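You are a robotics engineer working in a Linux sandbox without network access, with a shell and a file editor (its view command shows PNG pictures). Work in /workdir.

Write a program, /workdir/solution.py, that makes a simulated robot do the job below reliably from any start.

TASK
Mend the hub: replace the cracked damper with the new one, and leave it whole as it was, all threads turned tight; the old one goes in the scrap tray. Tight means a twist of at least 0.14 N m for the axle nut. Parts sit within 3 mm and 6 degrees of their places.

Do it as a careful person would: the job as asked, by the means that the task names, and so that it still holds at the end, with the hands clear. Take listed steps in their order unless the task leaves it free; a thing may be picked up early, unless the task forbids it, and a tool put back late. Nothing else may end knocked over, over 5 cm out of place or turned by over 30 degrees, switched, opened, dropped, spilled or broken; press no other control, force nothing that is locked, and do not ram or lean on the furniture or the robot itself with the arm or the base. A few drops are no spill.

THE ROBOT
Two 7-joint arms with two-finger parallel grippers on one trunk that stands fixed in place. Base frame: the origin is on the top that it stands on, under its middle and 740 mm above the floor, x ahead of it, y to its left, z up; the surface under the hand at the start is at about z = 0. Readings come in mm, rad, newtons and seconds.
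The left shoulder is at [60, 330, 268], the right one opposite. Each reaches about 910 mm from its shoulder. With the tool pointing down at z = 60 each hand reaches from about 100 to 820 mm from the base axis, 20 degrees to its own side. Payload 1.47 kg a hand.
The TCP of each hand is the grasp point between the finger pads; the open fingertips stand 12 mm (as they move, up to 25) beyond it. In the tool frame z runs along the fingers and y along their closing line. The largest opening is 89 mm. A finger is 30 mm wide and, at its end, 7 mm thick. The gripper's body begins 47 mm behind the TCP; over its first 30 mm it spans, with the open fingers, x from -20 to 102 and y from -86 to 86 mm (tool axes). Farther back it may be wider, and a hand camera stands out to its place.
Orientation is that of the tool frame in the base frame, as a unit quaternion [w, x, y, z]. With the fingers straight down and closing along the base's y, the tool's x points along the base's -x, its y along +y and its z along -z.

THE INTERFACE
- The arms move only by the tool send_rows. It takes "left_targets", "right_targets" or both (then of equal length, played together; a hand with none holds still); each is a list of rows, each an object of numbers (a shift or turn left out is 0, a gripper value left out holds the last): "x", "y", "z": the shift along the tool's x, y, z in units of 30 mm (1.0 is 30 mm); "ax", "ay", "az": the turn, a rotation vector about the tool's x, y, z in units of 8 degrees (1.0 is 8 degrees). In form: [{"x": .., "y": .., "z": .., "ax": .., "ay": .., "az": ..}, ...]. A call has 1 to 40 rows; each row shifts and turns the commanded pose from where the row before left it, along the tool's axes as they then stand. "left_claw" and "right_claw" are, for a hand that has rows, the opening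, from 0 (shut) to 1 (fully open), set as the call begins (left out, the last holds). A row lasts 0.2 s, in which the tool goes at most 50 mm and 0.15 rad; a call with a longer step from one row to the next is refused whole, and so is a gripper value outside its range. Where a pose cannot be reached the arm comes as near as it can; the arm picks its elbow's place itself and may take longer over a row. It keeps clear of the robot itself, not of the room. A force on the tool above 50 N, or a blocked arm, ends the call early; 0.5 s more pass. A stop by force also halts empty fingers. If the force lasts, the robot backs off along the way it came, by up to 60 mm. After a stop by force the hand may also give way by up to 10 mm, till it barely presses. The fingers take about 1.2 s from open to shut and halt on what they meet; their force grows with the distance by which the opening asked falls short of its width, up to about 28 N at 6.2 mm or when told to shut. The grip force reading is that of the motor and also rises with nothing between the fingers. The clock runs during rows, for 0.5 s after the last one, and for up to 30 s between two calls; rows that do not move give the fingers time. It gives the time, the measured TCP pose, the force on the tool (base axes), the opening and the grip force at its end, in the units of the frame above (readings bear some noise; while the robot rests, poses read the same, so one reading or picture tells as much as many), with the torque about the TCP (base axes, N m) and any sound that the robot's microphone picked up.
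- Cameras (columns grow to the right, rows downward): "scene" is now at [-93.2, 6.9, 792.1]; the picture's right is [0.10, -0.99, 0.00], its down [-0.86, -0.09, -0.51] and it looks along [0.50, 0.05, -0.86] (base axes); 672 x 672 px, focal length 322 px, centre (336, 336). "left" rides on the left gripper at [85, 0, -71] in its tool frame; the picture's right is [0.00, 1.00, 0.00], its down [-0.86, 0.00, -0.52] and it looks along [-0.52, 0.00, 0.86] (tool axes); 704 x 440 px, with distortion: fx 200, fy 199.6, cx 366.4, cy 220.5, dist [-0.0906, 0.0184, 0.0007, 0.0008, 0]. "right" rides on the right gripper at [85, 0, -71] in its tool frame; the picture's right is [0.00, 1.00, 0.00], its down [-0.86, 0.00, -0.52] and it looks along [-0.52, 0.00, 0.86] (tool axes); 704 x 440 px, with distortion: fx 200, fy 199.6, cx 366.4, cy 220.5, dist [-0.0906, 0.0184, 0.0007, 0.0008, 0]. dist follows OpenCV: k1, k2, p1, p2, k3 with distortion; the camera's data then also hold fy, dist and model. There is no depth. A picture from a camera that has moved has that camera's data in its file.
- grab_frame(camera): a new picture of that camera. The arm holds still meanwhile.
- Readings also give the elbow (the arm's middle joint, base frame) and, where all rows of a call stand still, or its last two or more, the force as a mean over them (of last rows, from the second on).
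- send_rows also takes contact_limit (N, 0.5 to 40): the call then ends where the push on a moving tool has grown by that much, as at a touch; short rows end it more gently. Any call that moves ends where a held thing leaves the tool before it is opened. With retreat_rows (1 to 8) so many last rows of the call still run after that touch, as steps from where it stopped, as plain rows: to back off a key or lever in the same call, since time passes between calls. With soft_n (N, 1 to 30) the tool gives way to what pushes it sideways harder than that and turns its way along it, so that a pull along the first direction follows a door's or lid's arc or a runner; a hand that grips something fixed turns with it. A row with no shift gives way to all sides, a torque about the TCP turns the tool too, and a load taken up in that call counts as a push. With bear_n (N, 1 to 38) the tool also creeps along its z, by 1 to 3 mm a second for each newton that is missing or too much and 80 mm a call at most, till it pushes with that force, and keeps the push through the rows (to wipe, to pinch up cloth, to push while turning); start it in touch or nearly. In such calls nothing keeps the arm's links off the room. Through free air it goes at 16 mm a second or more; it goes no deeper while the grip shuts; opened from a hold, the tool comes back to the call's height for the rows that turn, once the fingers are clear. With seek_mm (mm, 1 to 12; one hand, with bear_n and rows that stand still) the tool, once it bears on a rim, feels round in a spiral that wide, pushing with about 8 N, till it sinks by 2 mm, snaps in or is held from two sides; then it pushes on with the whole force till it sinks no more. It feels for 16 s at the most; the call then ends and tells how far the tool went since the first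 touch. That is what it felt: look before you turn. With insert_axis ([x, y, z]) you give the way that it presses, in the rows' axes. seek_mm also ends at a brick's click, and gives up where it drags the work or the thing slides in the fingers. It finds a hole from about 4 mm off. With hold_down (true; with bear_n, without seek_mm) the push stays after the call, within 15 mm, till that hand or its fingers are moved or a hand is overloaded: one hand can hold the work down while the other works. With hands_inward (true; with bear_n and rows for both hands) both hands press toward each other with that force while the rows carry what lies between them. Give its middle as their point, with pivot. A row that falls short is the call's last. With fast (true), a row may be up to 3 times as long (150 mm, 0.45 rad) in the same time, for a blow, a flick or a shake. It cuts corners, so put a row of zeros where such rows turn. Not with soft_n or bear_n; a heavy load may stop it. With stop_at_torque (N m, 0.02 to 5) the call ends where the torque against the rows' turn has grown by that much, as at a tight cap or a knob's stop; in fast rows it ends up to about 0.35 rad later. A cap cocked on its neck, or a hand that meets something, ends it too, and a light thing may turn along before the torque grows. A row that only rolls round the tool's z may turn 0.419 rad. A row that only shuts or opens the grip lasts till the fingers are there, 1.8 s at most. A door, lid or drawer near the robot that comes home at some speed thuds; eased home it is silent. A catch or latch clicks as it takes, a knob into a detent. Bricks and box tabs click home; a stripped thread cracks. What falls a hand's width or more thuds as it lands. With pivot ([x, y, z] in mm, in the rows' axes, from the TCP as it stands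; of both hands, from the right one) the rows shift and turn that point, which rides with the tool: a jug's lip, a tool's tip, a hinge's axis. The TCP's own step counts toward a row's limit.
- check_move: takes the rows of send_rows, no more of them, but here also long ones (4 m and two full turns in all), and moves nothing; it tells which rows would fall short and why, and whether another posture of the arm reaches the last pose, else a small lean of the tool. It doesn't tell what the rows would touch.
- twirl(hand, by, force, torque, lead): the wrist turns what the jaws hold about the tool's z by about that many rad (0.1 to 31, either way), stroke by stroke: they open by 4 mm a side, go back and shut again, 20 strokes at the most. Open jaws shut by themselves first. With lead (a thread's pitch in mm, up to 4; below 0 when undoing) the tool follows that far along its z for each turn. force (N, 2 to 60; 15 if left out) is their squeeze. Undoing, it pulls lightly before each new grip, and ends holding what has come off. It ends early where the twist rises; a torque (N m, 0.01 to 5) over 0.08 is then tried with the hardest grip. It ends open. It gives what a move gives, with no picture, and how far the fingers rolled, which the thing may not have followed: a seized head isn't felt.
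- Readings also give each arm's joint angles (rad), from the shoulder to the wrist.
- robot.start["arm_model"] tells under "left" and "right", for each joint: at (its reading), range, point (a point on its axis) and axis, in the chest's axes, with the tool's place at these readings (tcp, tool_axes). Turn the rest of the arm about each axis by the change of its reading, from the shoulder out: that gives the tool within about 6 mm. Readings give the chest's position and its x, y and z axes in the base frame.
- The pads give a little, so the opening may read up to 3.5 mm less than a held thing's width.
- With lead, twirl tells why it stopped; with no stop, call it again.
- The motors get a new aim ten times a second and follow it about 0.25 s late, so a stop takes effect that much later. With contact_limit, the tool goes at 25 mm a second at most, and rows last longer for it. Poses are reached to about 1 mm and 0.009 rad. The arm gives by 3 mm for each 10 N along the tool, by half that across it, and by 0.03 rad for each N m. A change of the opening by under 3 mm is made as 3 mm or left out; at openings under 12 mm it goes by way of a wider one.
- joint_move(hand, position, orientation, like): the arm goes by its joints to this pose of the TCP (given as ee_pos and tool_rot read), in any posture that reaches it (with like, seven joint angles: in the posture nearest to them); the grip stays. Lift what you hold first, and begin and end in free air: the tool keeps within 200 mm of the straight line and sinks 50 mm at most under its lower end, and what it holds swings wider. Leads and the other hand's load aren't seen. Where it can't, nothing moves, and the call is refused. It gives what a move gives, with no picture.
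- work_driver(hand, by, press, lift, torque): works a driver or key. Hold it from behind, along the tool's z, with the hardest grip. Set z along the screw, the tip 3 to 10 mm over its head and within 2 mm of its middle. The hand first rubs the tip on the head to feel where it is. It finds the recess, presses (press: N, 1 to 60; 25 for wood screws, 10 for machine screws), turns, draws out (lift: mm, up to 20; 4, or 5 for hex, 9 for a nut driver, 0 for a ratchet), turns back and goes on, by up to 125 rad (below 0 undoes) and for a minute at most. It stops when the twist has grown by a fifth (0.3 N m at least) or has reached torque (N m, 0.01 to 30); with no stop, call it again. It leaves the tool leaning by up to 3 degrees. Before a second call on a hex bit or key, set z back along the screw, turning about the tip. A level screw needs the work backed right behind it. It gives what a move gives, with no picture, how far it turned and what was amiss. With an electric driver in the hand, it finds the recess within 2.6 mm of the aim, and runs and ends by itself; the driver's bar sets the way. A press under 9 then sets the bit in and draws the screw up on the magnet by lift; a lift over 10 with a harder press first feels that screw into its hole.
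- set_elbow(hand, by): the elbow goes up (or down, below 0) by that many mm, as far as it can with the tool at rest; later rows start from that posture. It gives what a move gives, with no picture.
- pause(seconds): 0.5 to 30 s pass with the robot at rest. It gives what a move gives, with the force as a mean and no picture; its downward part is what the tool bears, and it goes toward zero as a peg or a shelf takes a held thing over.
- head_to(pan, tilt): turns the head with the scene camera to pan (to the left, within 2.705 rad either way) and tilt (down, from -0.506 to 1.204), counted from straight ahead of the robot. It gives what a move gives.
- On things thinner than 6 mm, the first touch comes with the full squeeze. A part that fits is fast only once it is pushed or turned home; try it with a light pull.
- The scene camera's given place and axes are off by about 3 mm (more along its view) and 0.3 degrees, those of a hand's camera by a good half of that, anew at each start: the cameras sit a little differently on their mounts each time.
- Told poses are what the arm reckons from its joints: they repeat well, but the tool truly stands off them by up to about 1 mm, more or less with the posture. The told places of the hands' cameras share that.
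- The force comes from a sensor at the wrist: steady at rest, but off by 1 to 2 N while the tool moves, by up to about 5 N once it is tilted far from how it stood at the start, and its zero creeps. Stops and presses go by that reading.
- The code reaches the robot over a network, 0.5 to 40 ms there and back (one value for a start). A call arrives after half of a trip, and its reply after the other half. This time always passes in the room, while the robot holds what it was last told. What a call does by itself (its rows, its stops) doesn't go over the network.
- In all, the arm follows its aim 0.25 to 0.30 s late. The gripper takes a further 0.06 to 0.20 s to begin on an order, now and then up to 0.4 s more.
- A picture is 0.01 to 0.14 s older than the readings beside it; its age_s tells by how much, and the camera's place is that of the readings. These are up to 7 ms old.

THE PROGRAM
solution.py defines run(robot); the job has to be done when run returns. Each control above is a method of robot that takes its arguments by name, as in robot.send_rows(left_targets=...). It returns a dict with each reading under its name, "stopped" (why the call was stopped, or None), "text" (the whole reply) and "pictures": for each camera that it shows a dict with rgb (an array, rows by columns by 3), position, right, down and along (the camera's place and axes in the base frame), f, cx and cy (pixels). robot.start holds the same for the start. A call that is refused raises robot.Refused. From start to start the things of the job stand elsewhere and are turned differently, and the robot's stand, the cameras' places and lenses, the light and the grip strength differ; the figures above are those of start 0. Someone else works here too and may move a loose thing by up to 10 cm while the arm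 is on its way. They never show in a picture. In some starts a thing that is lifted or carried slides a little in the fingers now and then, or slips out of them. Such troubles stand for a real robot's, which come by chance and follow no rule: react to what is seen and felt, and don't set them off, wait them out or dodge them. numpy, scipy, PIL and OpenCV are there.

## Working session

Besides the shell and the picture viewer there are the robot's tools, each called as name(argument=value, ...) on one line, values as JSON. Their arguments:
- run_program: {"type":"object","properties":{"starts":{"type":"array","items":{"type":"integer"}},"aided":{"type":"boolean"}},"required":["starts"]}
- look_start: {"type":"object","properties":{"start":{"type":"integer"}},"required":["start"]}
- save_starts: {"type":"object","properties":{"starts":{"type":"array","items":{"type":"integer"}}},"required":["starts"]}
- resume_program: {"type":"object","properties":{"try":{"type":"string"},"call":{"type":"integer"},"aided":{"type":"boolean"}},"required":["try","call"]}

Start 0 reads:
clock: 0.0
left_ee_pos: [363.6, 144.6, 366.6]
left_tool_rot: [0.001, 0.0, 1.0, -0.001]
left_contact_force: [0.0, 0.0, 0.0]
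left_torque: [0.0, 0.0, 0.0]
left_gripper_width: 88.7
left_grasp_force: 0.2
left_joint angles: [1.101, -0.454, -0.417, 2.035, -0.178, 1.525, -2.412]
left_elbow: [40.0, 415.9, 552.0]
right_ee_pos: [358.7, -157.0, 406.3]
right_tool_rot: [0.0, 0.0, 1.0, 0.0]
right_contact_force: [0.0, 0.0, 0.0]
right_torque: [0.0, 0.0, 0.0]
right_gripper_width: 88.7
right_grasp_force: 0.1
right_joint angles: [1.21, -0.485, -0.48, 1.922, -0.218, 1.655, -2.382]
right_elbow: [49.0, -428.1, 549.1]
chest position: [0.1, 0.1, 268.2]
chest axes: [[1.0, 0.0004, 0.0], [-0.0004, 1.0, 0.0], [0.0, 0.0, 1.0]]
head pan, tilt: [0.105, 1.038]
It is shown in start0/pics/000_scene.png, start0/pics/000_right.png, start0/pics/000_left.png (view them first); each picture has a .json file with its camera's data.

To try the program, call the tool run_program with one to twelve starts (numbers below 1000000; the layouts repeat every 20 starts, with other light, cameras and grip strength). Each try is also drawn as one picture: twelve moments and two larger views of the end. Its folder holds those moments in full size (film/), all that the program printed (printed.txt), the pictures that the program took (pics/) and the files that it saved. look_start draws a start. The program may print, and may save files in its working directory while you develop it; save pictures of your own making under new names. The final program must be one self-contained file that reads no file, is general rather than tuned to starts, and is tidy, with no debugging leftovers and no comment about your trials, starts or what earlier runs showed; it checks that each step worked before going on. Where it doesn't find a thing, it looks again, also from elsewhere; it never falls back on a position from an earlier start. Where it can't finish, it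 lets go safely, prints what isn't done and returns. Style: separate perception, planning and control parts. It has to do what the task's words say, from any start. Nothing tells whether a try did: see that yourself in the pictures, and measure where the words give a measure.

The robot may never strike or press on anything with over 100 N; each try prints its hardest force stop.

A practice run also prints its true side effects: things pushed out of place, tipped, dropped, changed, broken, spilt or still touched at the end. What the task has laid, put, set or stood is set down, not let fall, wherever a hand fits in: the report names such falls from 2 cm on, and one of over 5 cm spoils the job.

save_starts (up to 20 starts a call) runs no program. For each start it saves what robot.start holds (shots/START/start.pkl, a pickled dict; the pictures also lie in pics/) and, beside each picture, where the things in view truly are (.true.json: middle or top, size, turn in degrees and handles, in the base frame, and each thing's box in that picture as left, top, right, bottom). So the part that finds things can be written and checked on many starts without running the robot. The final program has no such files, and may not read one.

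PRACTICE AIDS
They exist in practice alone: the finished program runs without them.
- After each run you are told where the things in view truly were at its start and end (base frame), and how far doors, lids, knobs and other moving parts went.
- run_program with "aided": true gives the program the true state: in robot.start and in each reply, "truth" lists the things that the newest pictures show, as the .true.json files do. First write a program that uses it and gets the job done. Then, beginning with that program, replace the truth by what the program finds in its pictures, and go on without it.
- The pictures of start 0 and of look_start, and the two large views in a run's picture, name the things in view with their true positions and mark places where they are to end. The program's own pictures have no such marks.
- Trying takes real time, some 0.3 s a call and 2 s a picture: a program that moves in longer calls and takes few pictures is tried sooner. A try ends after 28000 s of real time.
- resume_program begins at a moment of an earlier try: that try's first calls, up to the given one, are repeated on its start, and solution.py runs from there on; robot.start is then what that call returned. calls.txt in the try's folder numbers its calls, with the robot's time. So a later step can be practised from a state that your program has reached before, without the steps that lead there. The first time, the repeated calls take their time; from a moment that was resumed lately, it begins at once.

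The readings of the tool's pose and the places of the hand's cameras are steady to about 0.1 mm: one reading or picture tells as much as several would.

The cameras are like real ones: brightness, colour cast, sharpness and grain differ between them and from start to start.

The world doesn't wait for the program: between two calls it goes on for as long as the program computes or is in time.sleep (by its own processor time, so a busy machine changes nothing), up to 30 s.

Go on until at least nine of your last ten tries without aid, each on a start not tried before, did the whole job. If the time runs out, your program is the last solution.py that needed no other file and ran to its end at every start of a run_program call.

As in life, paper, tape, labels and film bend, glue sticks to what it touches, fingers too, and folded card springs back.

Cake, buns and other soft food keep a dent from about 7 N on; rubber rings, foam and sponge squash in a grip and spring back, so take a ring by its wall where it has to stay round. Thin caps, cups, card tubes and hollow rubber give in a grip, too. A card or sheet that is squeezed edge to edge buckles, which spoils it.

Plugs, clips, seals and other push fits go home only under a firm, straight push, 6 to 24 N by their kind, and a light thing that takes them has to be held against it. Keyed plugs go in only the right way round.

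```bash
cd /workdir; ls -laR . | head -50; cat start0/pics/*.json; nproc; python3 -c "import cv2, scipy, numpy; print(cv2.__version__, scipy.__version__, numpy.__version__)"
```

```text
.:
total 16
drwxr-xr-x  4 agent agent 4096 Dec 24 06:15 .
drwxr-xr-x 22 root  root  4096 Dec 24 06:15 ..
drwxr-xr-x  2 agent agent 4096 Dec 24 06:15 pics
drwxr-xr-x  3 agent agent 4096 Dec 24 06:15 start0

./pics:
total 8
drwxr-xr-x 2 agent agent 4096 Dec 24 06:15 .
drwxr-xr-x 4 agent agent 4096 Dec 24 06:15 ..

./start0:
total 12
drwxr-xr-x 3 agent agent 4096 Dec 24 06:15 .
drwxr-xr-x 4 agent agent 4096 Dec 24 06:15 ..
drwxr-xr-x 2 agent agent 4096 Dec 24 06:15 pics

./start0/pics:
total 1540
drwxr-xr-x 2 agent agent   4096 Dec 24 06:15 .
drwxr-xr-x 3 agent agent   4096 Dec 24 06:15 ..
-rw-r--r-- 1 agent agent    271 Jan  1  1970 000_left.json
-rw-r--r-- 1 agent agent 419536 Jan  1  1970 000_left.png
-rw-r--r-- 1 agent agent    271 Jan  1  1970 000_right.json
-rw-r--r-- 1 agent agent 474569 Jan  1  1970 000_right.png
-rw-r--r-- 1 agent agent    190 Jan  1  1970 000_scene.json
-rw-r--r-- 1 agent agent 659097 Jan  1  1970 000_scene.png
{"position": [278.8, 144.5, 438.7], "right": [0.0005, 1.0, -0.0018], "down": [0.8556, 0.0005, 0.5176], "along": [0.5176, -0.0018, -0.8556], "f": 200.0, "cx": 366.4, "cy": 220.5, "fy": 199.6, "dist": [-0.0906, 0.0184, 0.0007, 0.0008, 0], "model": "radial", "age_s": 0.047}{"position": [273.2, -156.8, 478.1], "right": [-0.0001, 1.0, 0.0001], "down": [0.8559, 0.0001, 0.5171], "along": [0.5171, 0.0002, -0.8559], "f": 200.0, "cx": 366.4, "cy": 220.5, "fy": 199.6, "dist": [-0.0906, 0.0184, 0.0007, 0.0008, 0], "model": "radial", "age_s": 0.026}{"position": [-93.2, 6.9, 792.1], "right": [0.1045, -0.9945, 0.0], "down": [-0.8572, -0.09, -0.5071], "along": [0.5043, 0.053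, -0.8619], "f": 322.3, "cx": 336.0, "cy": 336.0, "age_s": 0.046}2
4.12.0 1.16.1 2.3.5
```

View /workdir/start0/pics/000_scene.png

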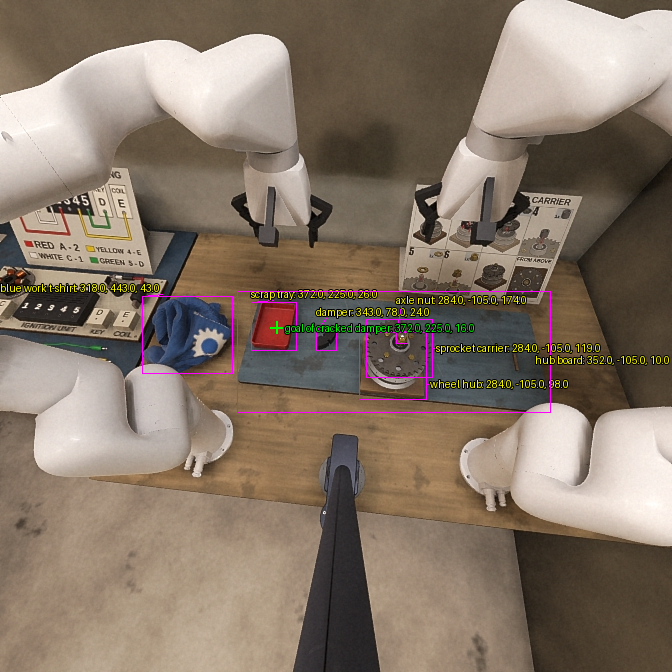

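View /workdir/start0/pics/000_right.png

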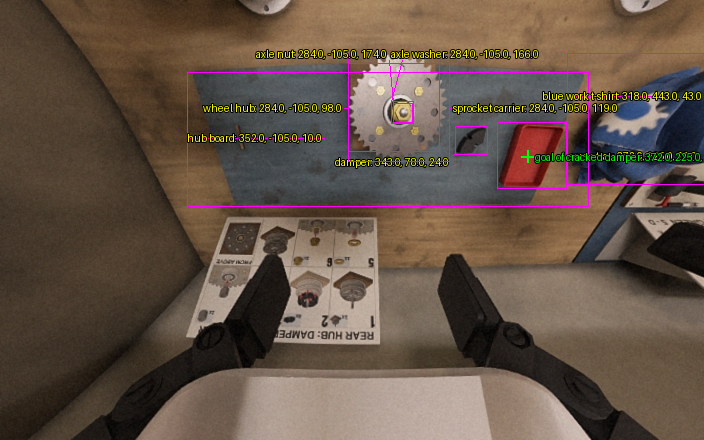

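View /workdir/start0/pics/000_left.png

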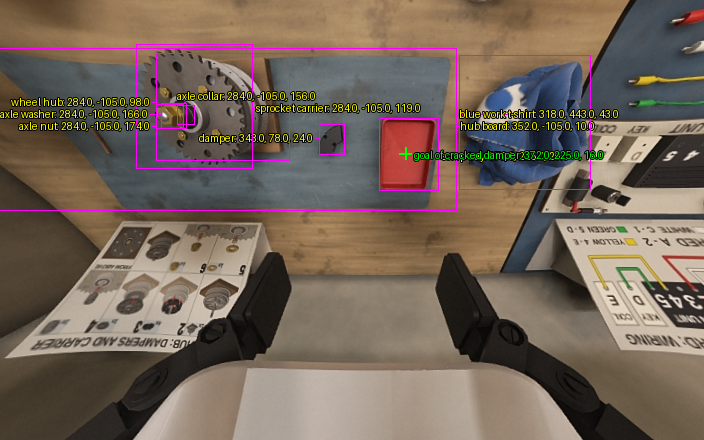

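save_starts(starts=[0,1,2,3,4,5,6,7,8,9,10,11,12,13,14,15,16,17,18,19])

```text
shots/0: start.pkl, pics/000_scene.true.json, pics/000_right.true.json, pics/000_left.true.json
shots/1: start.pkl, pics/000_scene.true.json, pics/000_right.true.json, pics/000_left.true.json
shots/2: start.pkl, pics/000_scene.true.json, pics/000_right.true.json, pics/000_left.true.json
shots/3: start.pkl, pics/000_scene.true.json, pics/000_right.true.json, pics/000_left.true.json
shots/4: start.pkl, pics/000_scene.true.json, pics/000_right.true.json, pics/000_left.true.json
shots/5: start.pkl, pics/000_scene.true.json, pics/000_right.true.json, pics/000_left.true.json
shots/6: start.pkl, pics/000_scene.true.json, pics/000_right.true.json, pics/000_left.true.json
shots/7: start.pkl, pics/000_scene.true.json, pics/000_right.true.json, pics/000_left.true.json
shots/8: start.pkl, pics/000_scene.true.json, pics/000_right.true.json, pics/000_left.true.json
shots/9: start.pkl, pics/000_scene.true.json, pics/000_right.true.json, pics/000_left.true.json
shots/10: start.pkl, pics/000_scene.true.json, pics/000_right.true.json, pics/000_left.true.json
shots/11: start.pkl, pics/000_scene.true.json, pics/000_right.true.json, pics/000_left.true.json
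shots/12: start.pkl, pics/000_scene.true.json, pics/000_right.true.json, pics/000_left.true.json
shots/13: start.pkl, pics/000_scene.true.json, pics/000_right.true.json, pics/000_left.true.json
shots/14: start.pkl, pics/000_scene.true.json, pics/000_right.true.json, pics/000_left.true.json
shots/15: start.pkl, pics/000_scene.true.json, pics/000_right.true.json, pics/000_left.true.json
shots/16: start.pkl, pics/000_scene.true.json, pics/000_right.true.json, pics/000_left.true.json
shots/17: start.pkl, pics/000_scene.true.json, pics/000_right.true.json, pics/000_left.true.json
shots/18: start.pkl, pics/000_scene.true.json, pics/000_right.true.json, pics/000_left.true.json
shots/19: start.pkl, pics/000_scene.true.json, pics/000_right.true.json, pics/000_left.true.json
```

```bash
cd /workdir; ls -R shots/0; cat shots/0/pics/000_left.true.json; echo; python3 -c "
import pickle
d=pickle.load(open('shots/0/start.pkl','rb'))
for k,v in d.items():
    if k=='pictures':
        for c,p in v.items(): print(c,{a:(b if a!='rgb' else b.shape) for a,b in p.items()})
    else: print(k,repr(v)[:3000])
"
```

```text
shots/0:
pics
start.pkl

shots/0/pics:
000_left.json
000_left.png
000_left.true.json
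000_right.json
000_right.png
000_right.true.json
000_scene.json
000_scene.png
000_scene.true.json
{"time_s": 0.0, "things": [{"name": "damper", "centre": [343.0, 78.0, 24.0], "size": [35.0, 73.0, 24.0], "yaw": -132.0, "tilt": 0, "foot_top_z": [12.0, 36.0], "box": [319, 124, 344, 154]}, {"name": "sprocket carrier", "centre": [284.0, -105.0, 119.0], "size": [152.0, 152.0, 55.0], "yaw": -90.0, "tilt": 0, "foot_top_z": [92.0, 147.0], "box": [136, 44, 252, 168]}, {"name": "axle collar", "centre": [284.0, -105.0, 156.0], "size": [22.0, 22.0, 18.0], "yaw": -90.0, "tilt": 0, "foot_top_z": [147.0, 165.0], "box": [177, 105, 194, 124]}, {"name": "axle washer", "centre": [284.0, -105.0, 166.0], "size": [28.0, 28.0, 2.0], "yaw": -90.0, "tilt": 0, "foot_top_z": [165.0, 167.0], "box": [161, 103, 186, 128]}, {"name": "axle nut", "centre": [284.0, -105.0, 174.0], "size": [22.0, 19.0, 13.0], "yaw": -90.0, "tilt": 0, "foot_top_z": [167.0, 180.0], "box": [156, 104, 183, 128]}, {"name": "scrap tray", "top": [372.0, 225.0, 16.0], "size": [92.0, 132.0], "yaw": -90.0}, {"name": "scrap tray", "centre": [372.0, 225.0, 26.0], "size": [100.0, 140.0, 28.0], "yaw": -90.0, "tilt": 0, "foot_top_z": [12.0, 40.0], "box": [379, 118, 438, 190]}, {"name": "wheel hub", "centre": [284.0, -105.0, 98.0], "size": [160.0, 160.0, 172.0], "yaw": -90.0, "tilt": 0, "foot_top_z": [12.0, 184.0], "box": [156, 53, 289, 160]}, {"name": "hub board", "centre": [352.0, -105.0, 10.0], "size": [800.0, 300.0, 19.0], "yaw": -90.0, "tilt": 0, "foot_top_z": [0.0, 19.0], "box": [-20, 48, 456, 210]}, {"name": "blue work t-shirt", "centre": [318.0, 443.0, 43.0], "corners": [[203.0, 500.0, 14.0], [316.0, 326.0, 57.0], [437.0, 406.0, 12.0], [389.0, 559.0, 6.0]], "top_z": 150.0, "own_corners": [[434.0, 409.0, 2.0], [364.0, 551.0, 2.0],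 [314.0, 521.0, 9.0], [343.0, 401.0, 1.0]], "lies_open": 0.12, "neck": [251.0, 547.0, 5.0], "box": [459, 55, 590, 189]}]}
stopped None
text 'clock: 0.0\nleft_ee_pos: [363.6, 144.6, 366.6]\nleft_tool_rot: [0.001, 0.0, 1.0, -0.001]\nleft_contact_force: [0.0, 0.0, 0.0]\nleft_torque: [0.0, 0.0, 0.0]\nleft_gripper_width: 88.7\nleft_grasp_force: 0.2\nleft_joint angles: [1.101, -0.454, -0.417, 2.035, -0.178, 1.525, -2.412]\nleft_elbow: [40.0, 415.9, 552.0]\nright_ee_pos: [358.7, -157.0, 406.3]\nright_tool_rot: [0.0, 0.0, 1.0, 0.0]\nright_contact_force: [0.0, 0.0, 0.0]\nright_torque: [0.0, 0.0, 0.0]\nright_gripper_width: 88.7\nright_grasp_force: 0.1\nright_joint angles: [1.21, -0.485, -0.48, 1.922, -0.218, 1.655, -2.382]\nright_elbow: [49.0, -428.1, 549.1]\nchest position: [0.1, 0.1, 268.2]\nchest axes: [[1.0, 0.0004, 0.0], [-0.0004, 1.0, 0.0], [0.0, 0.0, 1.0]]\nhead pan, tilt: [0.105, 1.038]'
clock 0.0
left_ee_pos [363.6, 144.6, 366.6]
left_tool_rot [0.001, 0.0, 1.0, -0.001]
left_contact_force [0.0, 0.0, 0.0]
left_torque [0.0, 0.0, 0.0]
left_gripper_width 88.7
left_grasp_force 0.2
left_joint angles [1.101, -0.454, -0.417, 2.035, -0.178, 1.525, -2.412]
left_elbow [40.0, 415.9, 552.0]
right_ee_pos [358.7, -157.0, 406.3]
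right_tool_rot [0.0, 0.0, 1.0, 0.0]
right_contact_force [0.0, 0.0, 0.0]
right_torque [0.0, 0.0, 0.0]
right_gripper_width 88.7
right_grasp_force 0.1
right_joint angles [1.21, -0.485, -0.48, 1.922, -0.218, 1.655, -2.382]
right_elbow [49.0, -428.1, 549.1]
chest position [0.1, 0.1, 268.2]
chest axes [[1.0, 0.0004, 0.0], [-0.0004, 1.0, 0.0], [0.0, 0.0, 1.0]]
head pan, tilt [0.105, 1.038]
scene {'position': array([-93.2,   6.9, 792.1]), 'right': array([ 0.1045, -0.9945,  0.    ]), 'down': array([-0.8572, -0.09  , -0.5071]), 'along': array([ 0.5043,  0.053 , -0.8619]), 'f': 322.3, 'cx': 336.0, 'cy': 336.0, 'age_s': 0.046, 'rgb': (672, 672, 3)}
right {'position': array([ 273.2, -156.8,  478.1]), 'right': array([-1.e-04,  1.e+00,  1.e-04]), 'down': array([8.559e-01, 1.000e-04, 5.171e-01]), 'along': array([ 5.171e-01,  2.000e-04, -8.559e-01]), 'f': 200.0, 'cx': 366.4, 'cy': 220.5, 'fy': 199.6, 'dist': array([-0.0906,  0.0184,  0.0007,  0.0008,  0.    ]), 'model': 'radial', 'age_s': 0.026, 'rgb': (440, 704, 3)}
left {'position': array([278.8, 144.5, 438.7]), 'right': array([ 5.0e-04,  1.0e+00, -1.8e-03]), 'down': array([8.556e-01, 5.000e-04, 5.176e-01]), 'along': array([ 0.5176, -0.0018, -0.8556]), 'f': 200.0, 'cx': 366.4, 'cy': 220.5, 'fy': 199.6, 'dist': array([-0.0906,  0.0184,  0.0007,  0.0008,  0.    ]), 'model': 'radial', 'age_s': 0.047, 'rgb': (440, 704, 3)}
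arm_model {'left': {'at': [1.10183, -0.45396, -0.41783, 2.0347, -0.1782, 1.52507, -2.41152], 'range': [[-3.05433, 3.05433], [-2.02458, 2.05949], [-3.05433, 3.05433], [-0.05236, 3.15905], [-3.05433, 3.05433], [-1.65806, 3.10669], [-3.05433, 3.05433]], 'point': [[60.0, 330.0, 0.0], [60.0, 330.0, 0.0], [1.9, 444.6, 263.4], [40.4, 415.8, 284.4], [307.0, 195.6, 345.6], [307.0, 195.6, 345.6], [363.8, 144.7, 248.8]], 'axis': [[0.0, 0.0, -1.0], [0.892, 0.4519, 0.0], [0.1982, -0.3912, -0.8987], [0.6506, 0.7383, -0.1779], [-0.7443, 0.6664, 0.0437], [0.667, 0.7451, -0.0008], [-0.001, 0.002, 1.0]], 'slides': [False, False, False, False, False, False, False], 'tcp': [363.9, 144.4, 99.0], 'tool_axes': [[-1.0, 0.0001, -0.001], [0.0001, 1.0, -0.002], [0.001, -0.002, -1.0]]}, 'right': {'at': [1.20934, -0.4852, -0.48049, 1.92213, -0.21782, 1.65457, -2.38307], 'range': [[-3.05433, 3.05433], [-2.02458, 2.05949], [-3.05433, 3.05433], [-0.05236, 3.15905], [-3.05433, 3.05433], [-1.65806, 3.10669], [-3.05433, 3.05433]], 'point': [[60.0, -330.0, 0.0], [60.0, -330.0, 0.0], [11.7, -457.8, 259.2], [48.9, -427.9, 280.9], [303.5, -209.6, 385.1], [303.5, -209.6, 385.1], [358.7, -157.3, 288.1]], 'axis': [[0.0, 0.0, 1.0], [-0.9354, 0.3536, 0.0], [-0.1649, -0.4363, 0.8845], [-0.685, 0.696, 0.2156], [0.7231, 0.6857, 0.0839], [-0.6881, 0.7256, 0.0003], [0.0, 0.0003, -1.0]], 'slides': [False, False, False, False, False, False, False], 'tcp': [358.6, -157.2, 138.3], 'tool_axes': [[-1.0, -0.0004, 0.0], [-0.0004, 1.0, 0.0003], [0.0, 0.0003, -1.0]]}}
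```

```bash
cd /workdir; cat > summ.py <<'E'
import json,pickle
for s in range(20):
    T={}
    for c in ['scene','left','right']:
        for t in json.load(open(f'shots/{s}/pics/000_{c}.true.json'))['things']:
            if 'centre' in t: T[t['name']]=t
    d=pickle.load(open(f'shots/{s}/start.pkl','rb'))
    print('==',s,d['left_ee_pos'],d['right_ee_pos'],d['chest position'],d['head pan, tilt'], d['pictures']['left']['f'], d['pictures']['left']['cx'])
    for n,t in T.items(): print('   ',n,t['centre'],t.get('size'),t.get('yaw'),t.get('foot_top_z'))
E
python3 summ.py
```

```text
== 0 [363.6, 144.6, 366.6] [358.7, -157.0, 406.3] [0.1, 0.1, 268.2] [0.105, 1.038] 200.0 366.4
    damper [343.0, 78.0, 24.0] [35.0, 73.0, 24.0] -132.0 [12.0, 36.0]
    sprocket carrier [284.0, -105.0, 119.0] [152.0, 152.0, 55.0] -90.0 [92.0, 147.0]
    axle collar [284.0, -105.0, 156.0] [22.0, 22.0, 18.0] -90.0 [147.0, 165.0]
    axle washer [284.0, -105.0, 166.0] [28.0, 28.0, 2.0] -90.0 [165.0, 167.0]
    axle nut [284.0, -105.0, 174.0] [22.0, 19.0, 13.0] -90.0 [167.0, 180.0]
    scrap tray [372.0, 225.0, 26.0] [100.0, 140.0, 28.0] -90.0 [12.0, 40.0]
    wheel hub [284.0, -105.0, 98.0] [160.0, 160.0, 172.0] -90.0 [12.0, 184.0]
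    hub board [352.0, -105.0, 10.0] [800.0, 300.0, 19.0] -90.0 [0.0, 19.0]
    blue work t-shirt [318.0, 443.0, 43.0] None None NoneTraceback (most recent call last):
  File "/workdir/summ.py", line 8, in <module>
    print('==',s,d['left_ee_pos'],d['right_ee_pos'],d['chest position'],d['head pan, tilt'], d['pictures']['left']['f'], d['pictures']['left']['cx'])
                                                                        ~^^^^^^^^^^^^^^^^^^
KeyError: 'head pan, tilt'
```

```bash
cd /workdir; python3 -c "
from PIL import Image
for k in range(2):
    W=Image.new('RGB',(672*4,440*3))
    for i in range(10):
        s=k*10+i
        im=Image.open(f'shots/{s}/pics/000_scene.png').crop((0,100,672,540))
        W.paste(im,((i%4)*672,(i//4)*440))
    W.resize((2016,990)).save(f'pics/m{k}.png')
"
```

```text
(no output)
```

View /workdir/pics/m0.png

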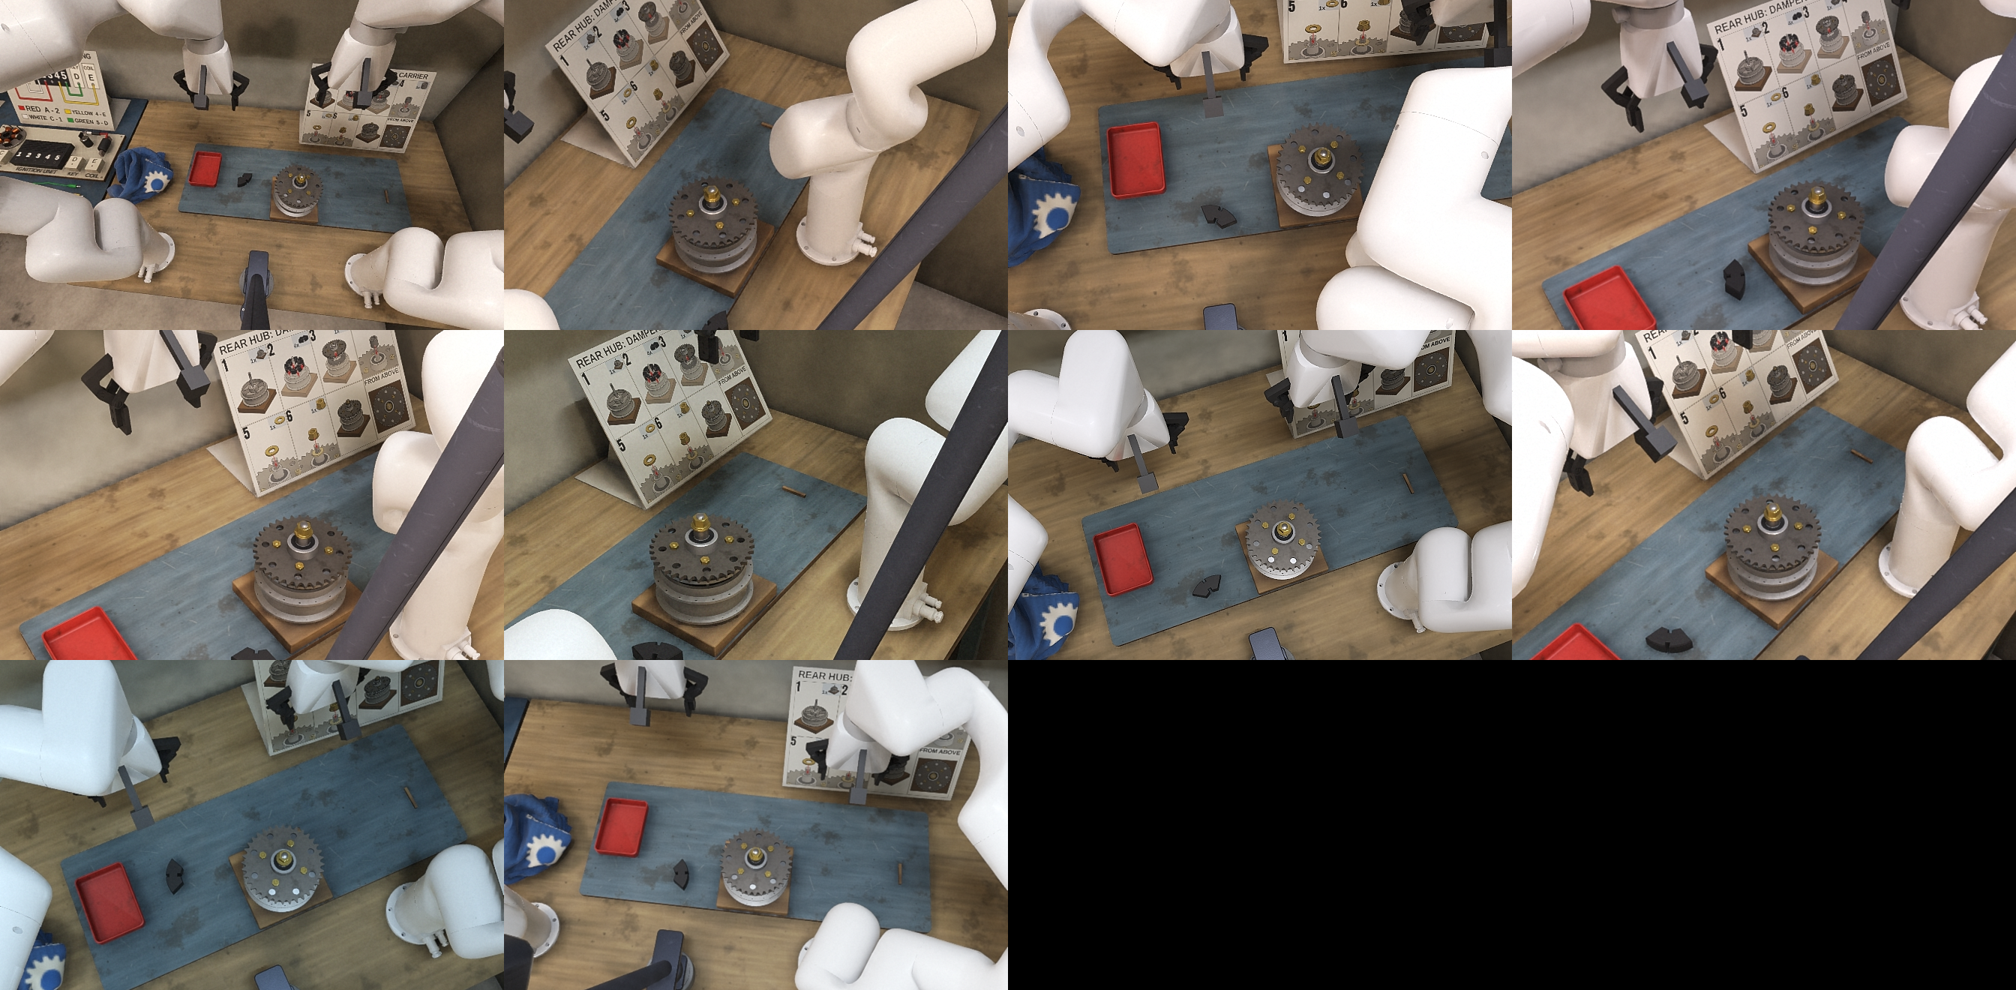

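```bash
cd /workdir; cat > summ.py <<'E'
import json,pickle
import numpy as np
for s in range(20):
    T={}
    for c in ['scene','left','right']:
        for t in json.load(open(f'shots/{s}/pics/000_{c}.true.json'))['things']:
            if 'centre' in t: T[t['name']]=t
    d=pickle.load(open(f'shots/{s}/start.pkl','rb'))
    P=d['pictures']
    print('==',s,d['left_ee_pos'],d['right_ee_pos'],d.get('chest position'),d.get('head pan, tilt'), P['left']['f'], P['left']['cx'],P['right']['f'],P['left']['rgb'].shape,'scene',P['scene']['position'],P['scene']['f'],P['scene']['rgb'].shape)
    for n,t in T.items():
        if n in('axle washer','axle collar','blue work t-shirt'): continue
        print('   ',n[:8],t['centre'],t.get('yaw'),end=';')
    print()
E
python3 summ.py; python3 -c "
import pickle
d=pickle.load(open('/workdir/shots/1/start.pkl','rb'))
print(d['text']); print(d.keys()); print(d['arm_model']); print({a:b for a,b in d['pictures']['left'].items() if a!='rgb'})"
```

```text
== 0 [363.6, 144.6, 366.6] [358.7, -157.0, 406.3] [0.1, 0.1, 268.2] [0.105, 1.038] 200.0 366.4 200.0 (440, 704, 3) scene [-93.2   6.9 792.1] 322.3 (672, 672, 3)
    damper [343.0, 78.0, 24.0] -132.0;    sprocket [284.0, -105.0, 119.0] -90.0;    axle nut [284.0, -105.0, 174.0] -90.0;    scrap tr [372.0, 225.0, 26.0] -90.0;    wheel hu [284.0, -105.0, 98.0] -90.0;    hub boar [352.0, -105.0, 10.0] -90.0;
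== 1 [462.8, -2.8, 355.2] [314.0, -455.0, 417.9] [0.0, 0.0, 268.0] None 200.0 366.4 200.0 (440, 704, 3) scene [-131.4  346.2  960.4] 828.3 (672, 672, 3)
    damper [152.0, -55.0, 24.0] -8.0;    sprocket [234.0, -205.0, 119.0] -90.0;    axle nut [234.0, -205.0, 174.0] -90.0;    scrap tr [322.0, 125.0, 26.0] -90.0;    hub leaf [585.0, -516.0, 133.0] -89.0;    wheel hu [234.0, -205.0, 98.0] -90.0;    hub boar [302.0, -205.0, 10.0] -90.0;
== 2 [389.7, -39.1, 307.1] [344.9, -360.2, 433.3] [0.1, -0.0, 268.0] None 200.0 366.4 200.0 (440, 704, 3) scene [ -26.9  -50.5 1104.3] 794.8 (672, 672, 3)
    damper [241.0, -15.0, 24.0] -30.0;    sprocket [284.0, -205.0, 119.0] -90.0;    axle nut [284.0, -205.0, 174.0] -90.0;    wheel hu [284.0, -205.0, 98.0] -90.0;    scrap tr [372.0, 125.0, 26.0] -90.0;    hub boar [352.0, -205.0, 10.0] -90.0;
== 3 [388.8, -43.7, 306.5] [284.2, -423.7, 427.0] [-0.0, 0.0, 268.0] None 200.0 366.4 200.0 (440, 704, 3) scene [-298.1  249.5  865.7] 856.2 (672, 672, 3)
    damper [206.0, -177.0, 100.0] 135.0;    sprocket [234.0, -205.0, 119.0] -90.0;    axle nut [234.0, -205.0, 174.0] -90.0;    scrap tr [322.0, 125.0, 26.0] -90.0;    wheel hu [234.0, -205.0, 98.0] -90.0;    hub boar [302.0, -205.0, 10.0] -90.0;
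== 4 [318.6, -30.4, 410.0] [327.3, -493.5, 416.6] [-0.1, -0.2, 267.9] None 200.0 366.4 200.0 (440, 704, 3) scene [-316.6  280.3  883.7] 910.6 (672, 672, 3)
    damper [206.0, -177.0, 100.0] 135.0;    sprocket [234.0, -205.0, 119.0] -90.0;    axle nut [234.0, -205.0, 174.0] -90.0;    wheel hu [234.0, -205.0, 98.0] -90.0;    hub leaf [577.0, -513.0, 133.0] -91.0;    scrap tr [322.0, 125.0, 26.0] -90.0;    hub boar [302.0, -205.0, 10.0] -90.0;
== 5 [546.3, 92.6, 357.4] [342.8, -310.7, 372.0] [-0.0, -0.0, 267.8] None 200.0 366.4 200.0 (440, 704, 3) scene [-228.8  439.4  765.9] 923.2 (672, 672, 3)
    damper [256.0, -127.0, 100.0] 135.0;    sprocket [284.0, -155.0, 119.0] -90.0;    axle nut [284.0, -155.0, 174.0] -90.0;    wheel hu [284.0, -155.0, 98.0] -90.0;    scrap tr [372.0, 175.0, 26.0] -90.0;    hub boar [352.0, -155.0, 10.0] -90.0;    hub leaf [631.0, -504.0, 133.0] -90.0;
== 6 [378.7, 97.6, 364.6] [344.1, -186.7, 417.1] [-0.0, 0.1, 268.2] None 200.0 366.4 200.0 (440, 704, 3) scene [ -37.3   44.  1165.1] 717.7 (672, 672, 3)
    damper [205.0, 71.0, 24.0] 16.0;    sprocket [234.0, -105.0, 119.0] -90.0;    axle nut [234.0, -105.0, 174.0] -90.0;    scrap tr [322.0, 225.0, 26.0] -90.0;    wheel hu [234.0, -105.0, 98.0] -90.0;    hub boar [302.0, -105.0, 10.0] -90.0;
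== 7 [317.8, 41.7, 369.8] [314.9, -233.5, 427.4] [0.2, 0.1, 268.0] None 200.0 366.4 200.0 (440, 704, 3) scene [-182.7  352.   912.5] 875.5 (672, 672, 3)
    damper [266.0, 50.0, 24.0] 126.0;    sprocket [234.0, -155.0, 119.0] -90.0;    axle nut [234.0, -155.0, 174.0] -90.0;    scrap tr [322.0, 175.0, 26.0] -90.0;    wheel hu [234.0, -155.0, 98.0] -90.0;    hub boar [302.0, -155.0, 10.0] -90.0;
== 8 [381.0, 90.1, 366.8] [403.2, -226.8, 331.8] [0.2, -0.1, 268.0] None 200.0 366.4 200.0 (440, 704, 3) scene [7.0000e-01 6.8200e+01 1.1402e+03] 760.0 (672, 672, 3)
    damper [321.0, 88.0, 24.0] 70.0;    sprocket [234.0, -105.0, 119.0] -90.0;    axle nut [234.0, -105.0, 174.0] -90.0;    wheel hu [234.0, -105.0, 98.0] -90.0;    hub leaf [578.0, -419.0, 133.0] -94.0;    hub boar [302.0, -105.0, 10.0] -90.0;    scrap tr [322.0, 225.0, 26.0] -90.0;
== 9 [390.8, 25.3, 419.1] [340.4, -312.8, 337.2] [0.0, 0.3, 268.1] None 200.0 366.4 200.0 (440, 704, 3) scene [-141.9 -198.3 1108.2] 667.9 (672, 672, 3)
    damper [221.0, 16.0, 24.0] -79.0;    sprocket [234.0, -155.0, 119.0] -90.0;    axle nut [234.0, -155.0, 174.0] -90.0;    wheel hu [234.0, -155.0, 98.0] -90.0;    hub leaf [589.0, -402.0, 133.0] -89.0;    hub boar [302.0, -155.0, 10.0] -90.0;    scrap tr [322.0, 175.0, 26.0] -90.0;
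== 10 [357.4, 160.4, 388.6] [372.7, -120.8, 371.0] [-0.0, -0.2, 267.9] None 200.0 366.4 200.0 (440, 704, 3) scene [-669.6  800.4  587.9] 923.2 (672, 672, 3)
    damper [206.0, -27.0, 100.0] 135.0;    sprocket [234.0, -55.0, 119.0] -90.0;    axle nut [234.0, -55.0, 174.0] -90.0;    cracked  [206.0, -83.0, 100.0] -135.0;    wheel hu [234.0, -55.0, 98.0] -90.0;    hub boar [302.0, -55.0, 10.0] -90.0;    scrap tr [322.0, 275.0, 26.0] -90.0;    hub leaf [591.0, -361.0, 133.0] -90.0;
== 11 [319.9, 28.7, 385.1] [344.3, -309.5, 350.4] [0.0, 0.1, 268.0] [0.009, 1.058] 200.0 366.4 200.0 (440, 704, 3) scene [-9.400e+01  6.000e-01  7.909e+02] 295.3 (672, 672, 3)
    damper [340.0, 15.0, 24.0] -80.0;    sprocket [284.0, -155.0, 119.0] -90.0;    axle nut [284.0, -155.0, 174.0] -90.0;    wheel hu [284.0, -155.0, 98.0] -90.0;    hub boar [352.0, -155.0, 10.0] -90.0;    scrap tr [372.0, 175.0, 26.0] -90.0;    hub leaf [639.0, -450.0, 133.0] -90.0;
== 12 [316.9, 47.3, 377.6] [400.4, -231.2, 332.9] [0.1, 0.1, 268.0] None 200.0 366.4 200.0 (440, 704, 3) scene [-138.9  291.   951.3] 769.9 (672, 672, 3)
    damper [323.0, 34.0, 24.0] 98.0;    sprocket [234.0, -105.0, 119.0] -90.0;    axle nut [234.0, -105.0, 174.0] -90.0;    wheel hu [234.0, -105.0, 98.0] -90.0;    hub boar [302.0, -105.0, 10.0] -90.0;    hub leaf [583.0, -436.0, 133.0] -88.0;    scrap tr [250.0, 138.0, 26.0] 91.0;
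== 13 [382.5, 83.1, 329.3] [382.1, -261.5, 339.1] [0.2, 0.2, 268.2] None 200.0 366.4 200.0 (440, 704, 3) scene [-60.9 307.8 976.2] 923.2 (672, 672, 3)
    damper [292.0, 67.0, 24.0] 124.0;    sprocket [284.0, -155.0, 119.0] -90.0;    axle nut [284.0, -155.0, 174.0] -90.0;    scrap tr [372.0, 175.0, 26.0] -90.0;    wheel hu [284.0, -155.0, 98.0] -90.0;    hub boar [352.0, -155.0, 10.0] -90.0;    hub leaf [617.0, -404.0, 133.0] -90.0;
== 14 [382.3, 85.2, 335.2] [318.6, -227.7, 400.3] [-0.1, -0.1, 268.0] None 200.0 366.4 200.0 (440, 704, 3) scene [  57.5 -385.4 1165.3] 575.2 (672, 672, 3)
    damper [366.0, 28.0, 24.0] -7.0;    sprocket [284.0, -155.0, 119.0] -90.0;    axle nut [284.0, -155.0, 174.0] -90.0;    scrap tr [372.0, 175.0, 26.0] -90.0;    wheel hu [284.0, -155.0, 98.0] -90.0;    hub boar [352.0, -155.0, 10.0] -90.0;
== 15 [456.3, 76.9, 400.6] [368.5, -279.5, 339.8] [0.2, -0.0, 267.9] None 200.0 366.4 200.0 (440, 704, 3) scene [-176.6  394.8  859.7] 923.2 (672, 672, 3)
    damper [256.0, -127.0, 100.0] 135.0;    sprocket [284.0, -155.0, 119.0] -90.0;    axle nut [284.0, -155.0, 174.0] -90.0;    wheel hu [284.0, -155.0, 98.0] -90.0;    hub boar [352.0, -155.0, 10.0] -90.0;    hub leaf [623.0, -413.0, 133.0] -91.0;    scrap tr [372.0, 175.0, 26.0] -90.0;
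== 16 [389.8, -36.2, 307.1] [337.8, -316.4, 386.9] [-0.1, 0.2, 268.1] None 200.0 366.4 200.0 (440, 704, 3) scene [-260.3  330.4  797.9] 902.5 (672, 672, 3)
    damper [256.0, -177.0, 100.0] 135.0;    sprocket [284.0, -205.0, 119.0] -90.0;    axle nut [284.0, -205.0, 174.0] -90.0;    wheel hu [284.0, -205.0, 98.0] -90.0;    scrap tr [372.0, 125.0, 26.0] -90.0;    hub boar [352.0, -205.0, 10.0] -90.0;
== 17 [456.8, 72.4, 436.9] [314.3, -233.8, 386.0] [0.0, -0.0, 268.2] None 200.0 366.4 200.0 (440, 704, 3) scene [-172.6  371.1  880. ] 923.2 (672, 672, 3)
    damper [256.0, -127.0, 100.0] 135.0;    sprocket [284.0, -155.0, 119.0] -90.0;    axle nut [284.0, -155.0, 174.0] -90.0;    wheel hu [284.0, -155.0, 98.0] -90.0;    hub boar [352.0, -155.0, 10.0] -90.0;    scrap tr [372.0, 175.0, 26.0] -90.0;
== 18 [382.0, 85.4, 380.1] [327.8, -214.2, 418.4] [-0.0, 0.1, 268.0] None 200.0 366.4 200.0 (440, 704, 3) scene [-52.9 311.8 985.8] 923.2 (672, 672, 3)
    damper [315.0, 28.0, 24.0] -56.0;    sprocket [284.0, -155.0, 119.0] -90.0;    axle nut [284.0, -155.0, 174.0] -90.0;    scrap tr [372.0, 175.0, 26.0] -90.0;    wheel hu [284.0, -155.0, 98.0] -90.0;    hub boar [352.0, -155.0, 10.0] -90.0;
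== 19 [380.9, 88.4, 426.4] [343.9, -187.4, 373.2] [0.1, -0.0, 268.1] None 200.0 366.4 200.0 (440, 704, 3) scene [-108.9 -392.1 1479.8] 763.2 (672, 672, 3)
    damper [371.0, 31.0, 24.0] 135.0;    sprocket [284.0, -105.0, 119.0] -90.0;    axle nut [284.0, -105.0, 174.0] -90.0;    wheel hu [284.0, -105.0, 98.0] -90.0;    hub boar [352.0, -105.0, 10.0] -90.0;    scrap tr [372.0, 225.0, 26.0] -90.0;
clock: 0.0
left_ee_pos: [462.8, -2.8, 355.2]
left_tool_rot: [0.0, -0.001, 1.0, 0.0]
left_contact_force: [0.0, 0.0, 0.0]
left_torque: [0.0, 0.0, 0.0]
left_gripper_width: 88.8
left_grasp_force: 0.0
left_joint angles: [0.557, 0.166, 0.152, 1.477, -0.024, 1.501, -2.433]
left_elbow: [140.2, 271.1, 548.0]
right_ee_pos: [314.0, -455.0, 417.9]
right_tool_rot: [0.0, -0.001, 1.0, 0.0]
right_contact_force: [0.0, 0.0, 0.0]
right_torque: [0.0, 0.0, 0.0]
right_gripper_width: 88.8
right_grasp_force: 0.1
right_joint angles: [-0.84, -0.621, 0.229, 2.023, 0.134, 1.726, 2.51]
right_elbow: [-16.8, -225.9, 536.0]
chest position: [0.0, 0.0, 268.0]
chest axes: [[1.0, 0.0004, 0.0], [-0.0004, 1.0, 0.0], [0.0, 0.0, 1.0]]
dict_keys(['stopped', 'text', 'clock', 'left_ee_pos', 'left_tool_rot', 'left_contact_force', 'left_torque', 'left_gripper_width', 'left_grasp_force', 'left_joint angles', 'left_elbow', 'right_ee_pos', 'right_tool_rot', 'right_contact_force', 'right_torque', 'right_gripper_width', 'right_grasp_force', 'right_joint angles', 'right_elbow', 'chest position', 'chest axes', 'pictures', 'arm_model'])
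{'left': {'at': [0.55641, 0.16581, 0.15219, 1.47602, -0.02513, 1.50186, -2.43264], 'range': [[-3.05433, 3.05433], [-2.02458, 2.05949], [-3.05433, 3.05433], [-0.05236, 3.15905], [-3.05433, 3.05433], [-1.65806, 3.10669], [-3.05433, 3.05433]], 'point': [[60.0, 330.0, 0.0], [60.0, 330.0, 0.0], [101.1, 304.4, 289.0], [140.3, 270.7, 280.4], [405.2, 46.4, 334.1], [405.2, 46.4, 334.1], [462.9, -3.0, 237.1]], 'axis': [[0.0, 0.0, -1.0], [0.5281, 0.8492, 0.0], [-0.1402, 0.0872, -0.9863], [0.649, 0.7604, -0.025], [-0.7577, 0.6489, 0.0691], [0.6505, 0.7595, 0.0], [0.0001, -0.0001, 1.0]], 'slides': [False, False, False, False, False, False, False], 'tcp': [462.9, -3.0, 87.3], 'tool_axes': [[-1.0, -0.0007, 0.0001], [-0.0007, 1.0, 0.0001], [-0.0001, 0.0001, -1.0]]}, 'right': {'at': [-0.83881, -0.62151, 0.22846, 2.02371, 0.13404, 1.72578, 2.50978], 'range': [[-3.05433, 3.05433], [-2.02458, 2.05949], [-3.05433, 3.05433], [-0.05236, 3.15905], [-3.05433, 3.05433], [-1.65806, 3.10669], [-3.05433, 3.05433]], 'point': [[60.0, -330.0, 0.0], [60.0, -330.0, 0.0], [-54.0, -203.1, 238.2], [-17.4, -226.1, 268.0], [252.3, -410.4, 396.7], [252.3, -410.4, 396.7], [313.7, -455.3, 299.7]], 'axis': [[0.0, 0.0, 1.0], [0.7438, 0.6684, 0.0], [-0.3892, 0.4331, 0.813], [0.6015, 0.7879, -0.1318], [0.7976, -0.5831, 0.1543], [0.5901, 0.8073, 0.0001], [0.0, 0.0002, -1.0]], 'slides': [False, False, False, False, False, False, False], 'tcp': [313.7, -455.2, 149.9], 'tool_axes': [[-1.0, -0.0007, 0.0], [-0.0007, 1.0, 0.0002], [0.0, 0.0002, -1.0]]}}
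{'position': array([378. ,  -2.7, 426.7]), 'right': array([-0.0022,  1.    ,  0.0018]), 'down': array([0.8556, 0.001 , 0.5177]), 'along': array([ 0.5177,  0.0028, -0.8556]), 'f': 200.0, 'cx': 366.4, 'cy': 220.5, 'fy': 199.6, 'dist': array([-0.0906,  0.0184,  0.0007,  0.0008,  0.    ]), 'model': 'radial', 'age_s': 0.024}
```

```bash
cd /workdir; python3 -c "
from PIL import Image
W=Image.new('RGB',(672*4,672*3))
for i in range(10):
    s=10+i
    im=Image.open(f'shots/{s}/pics/000_scene.png')
    W.paste(im,((i%4)*672,(i//4)*672))
W.resize((2016,1512)).save(f'pics/m1.png')
im=Image.open('shots/5/pics/000_scene.png').crop((60,90,400,350)).resize((1360,1040),Image.BICUBIC); im.save('pics/card5.png')
"
```

```text
(no output)
```

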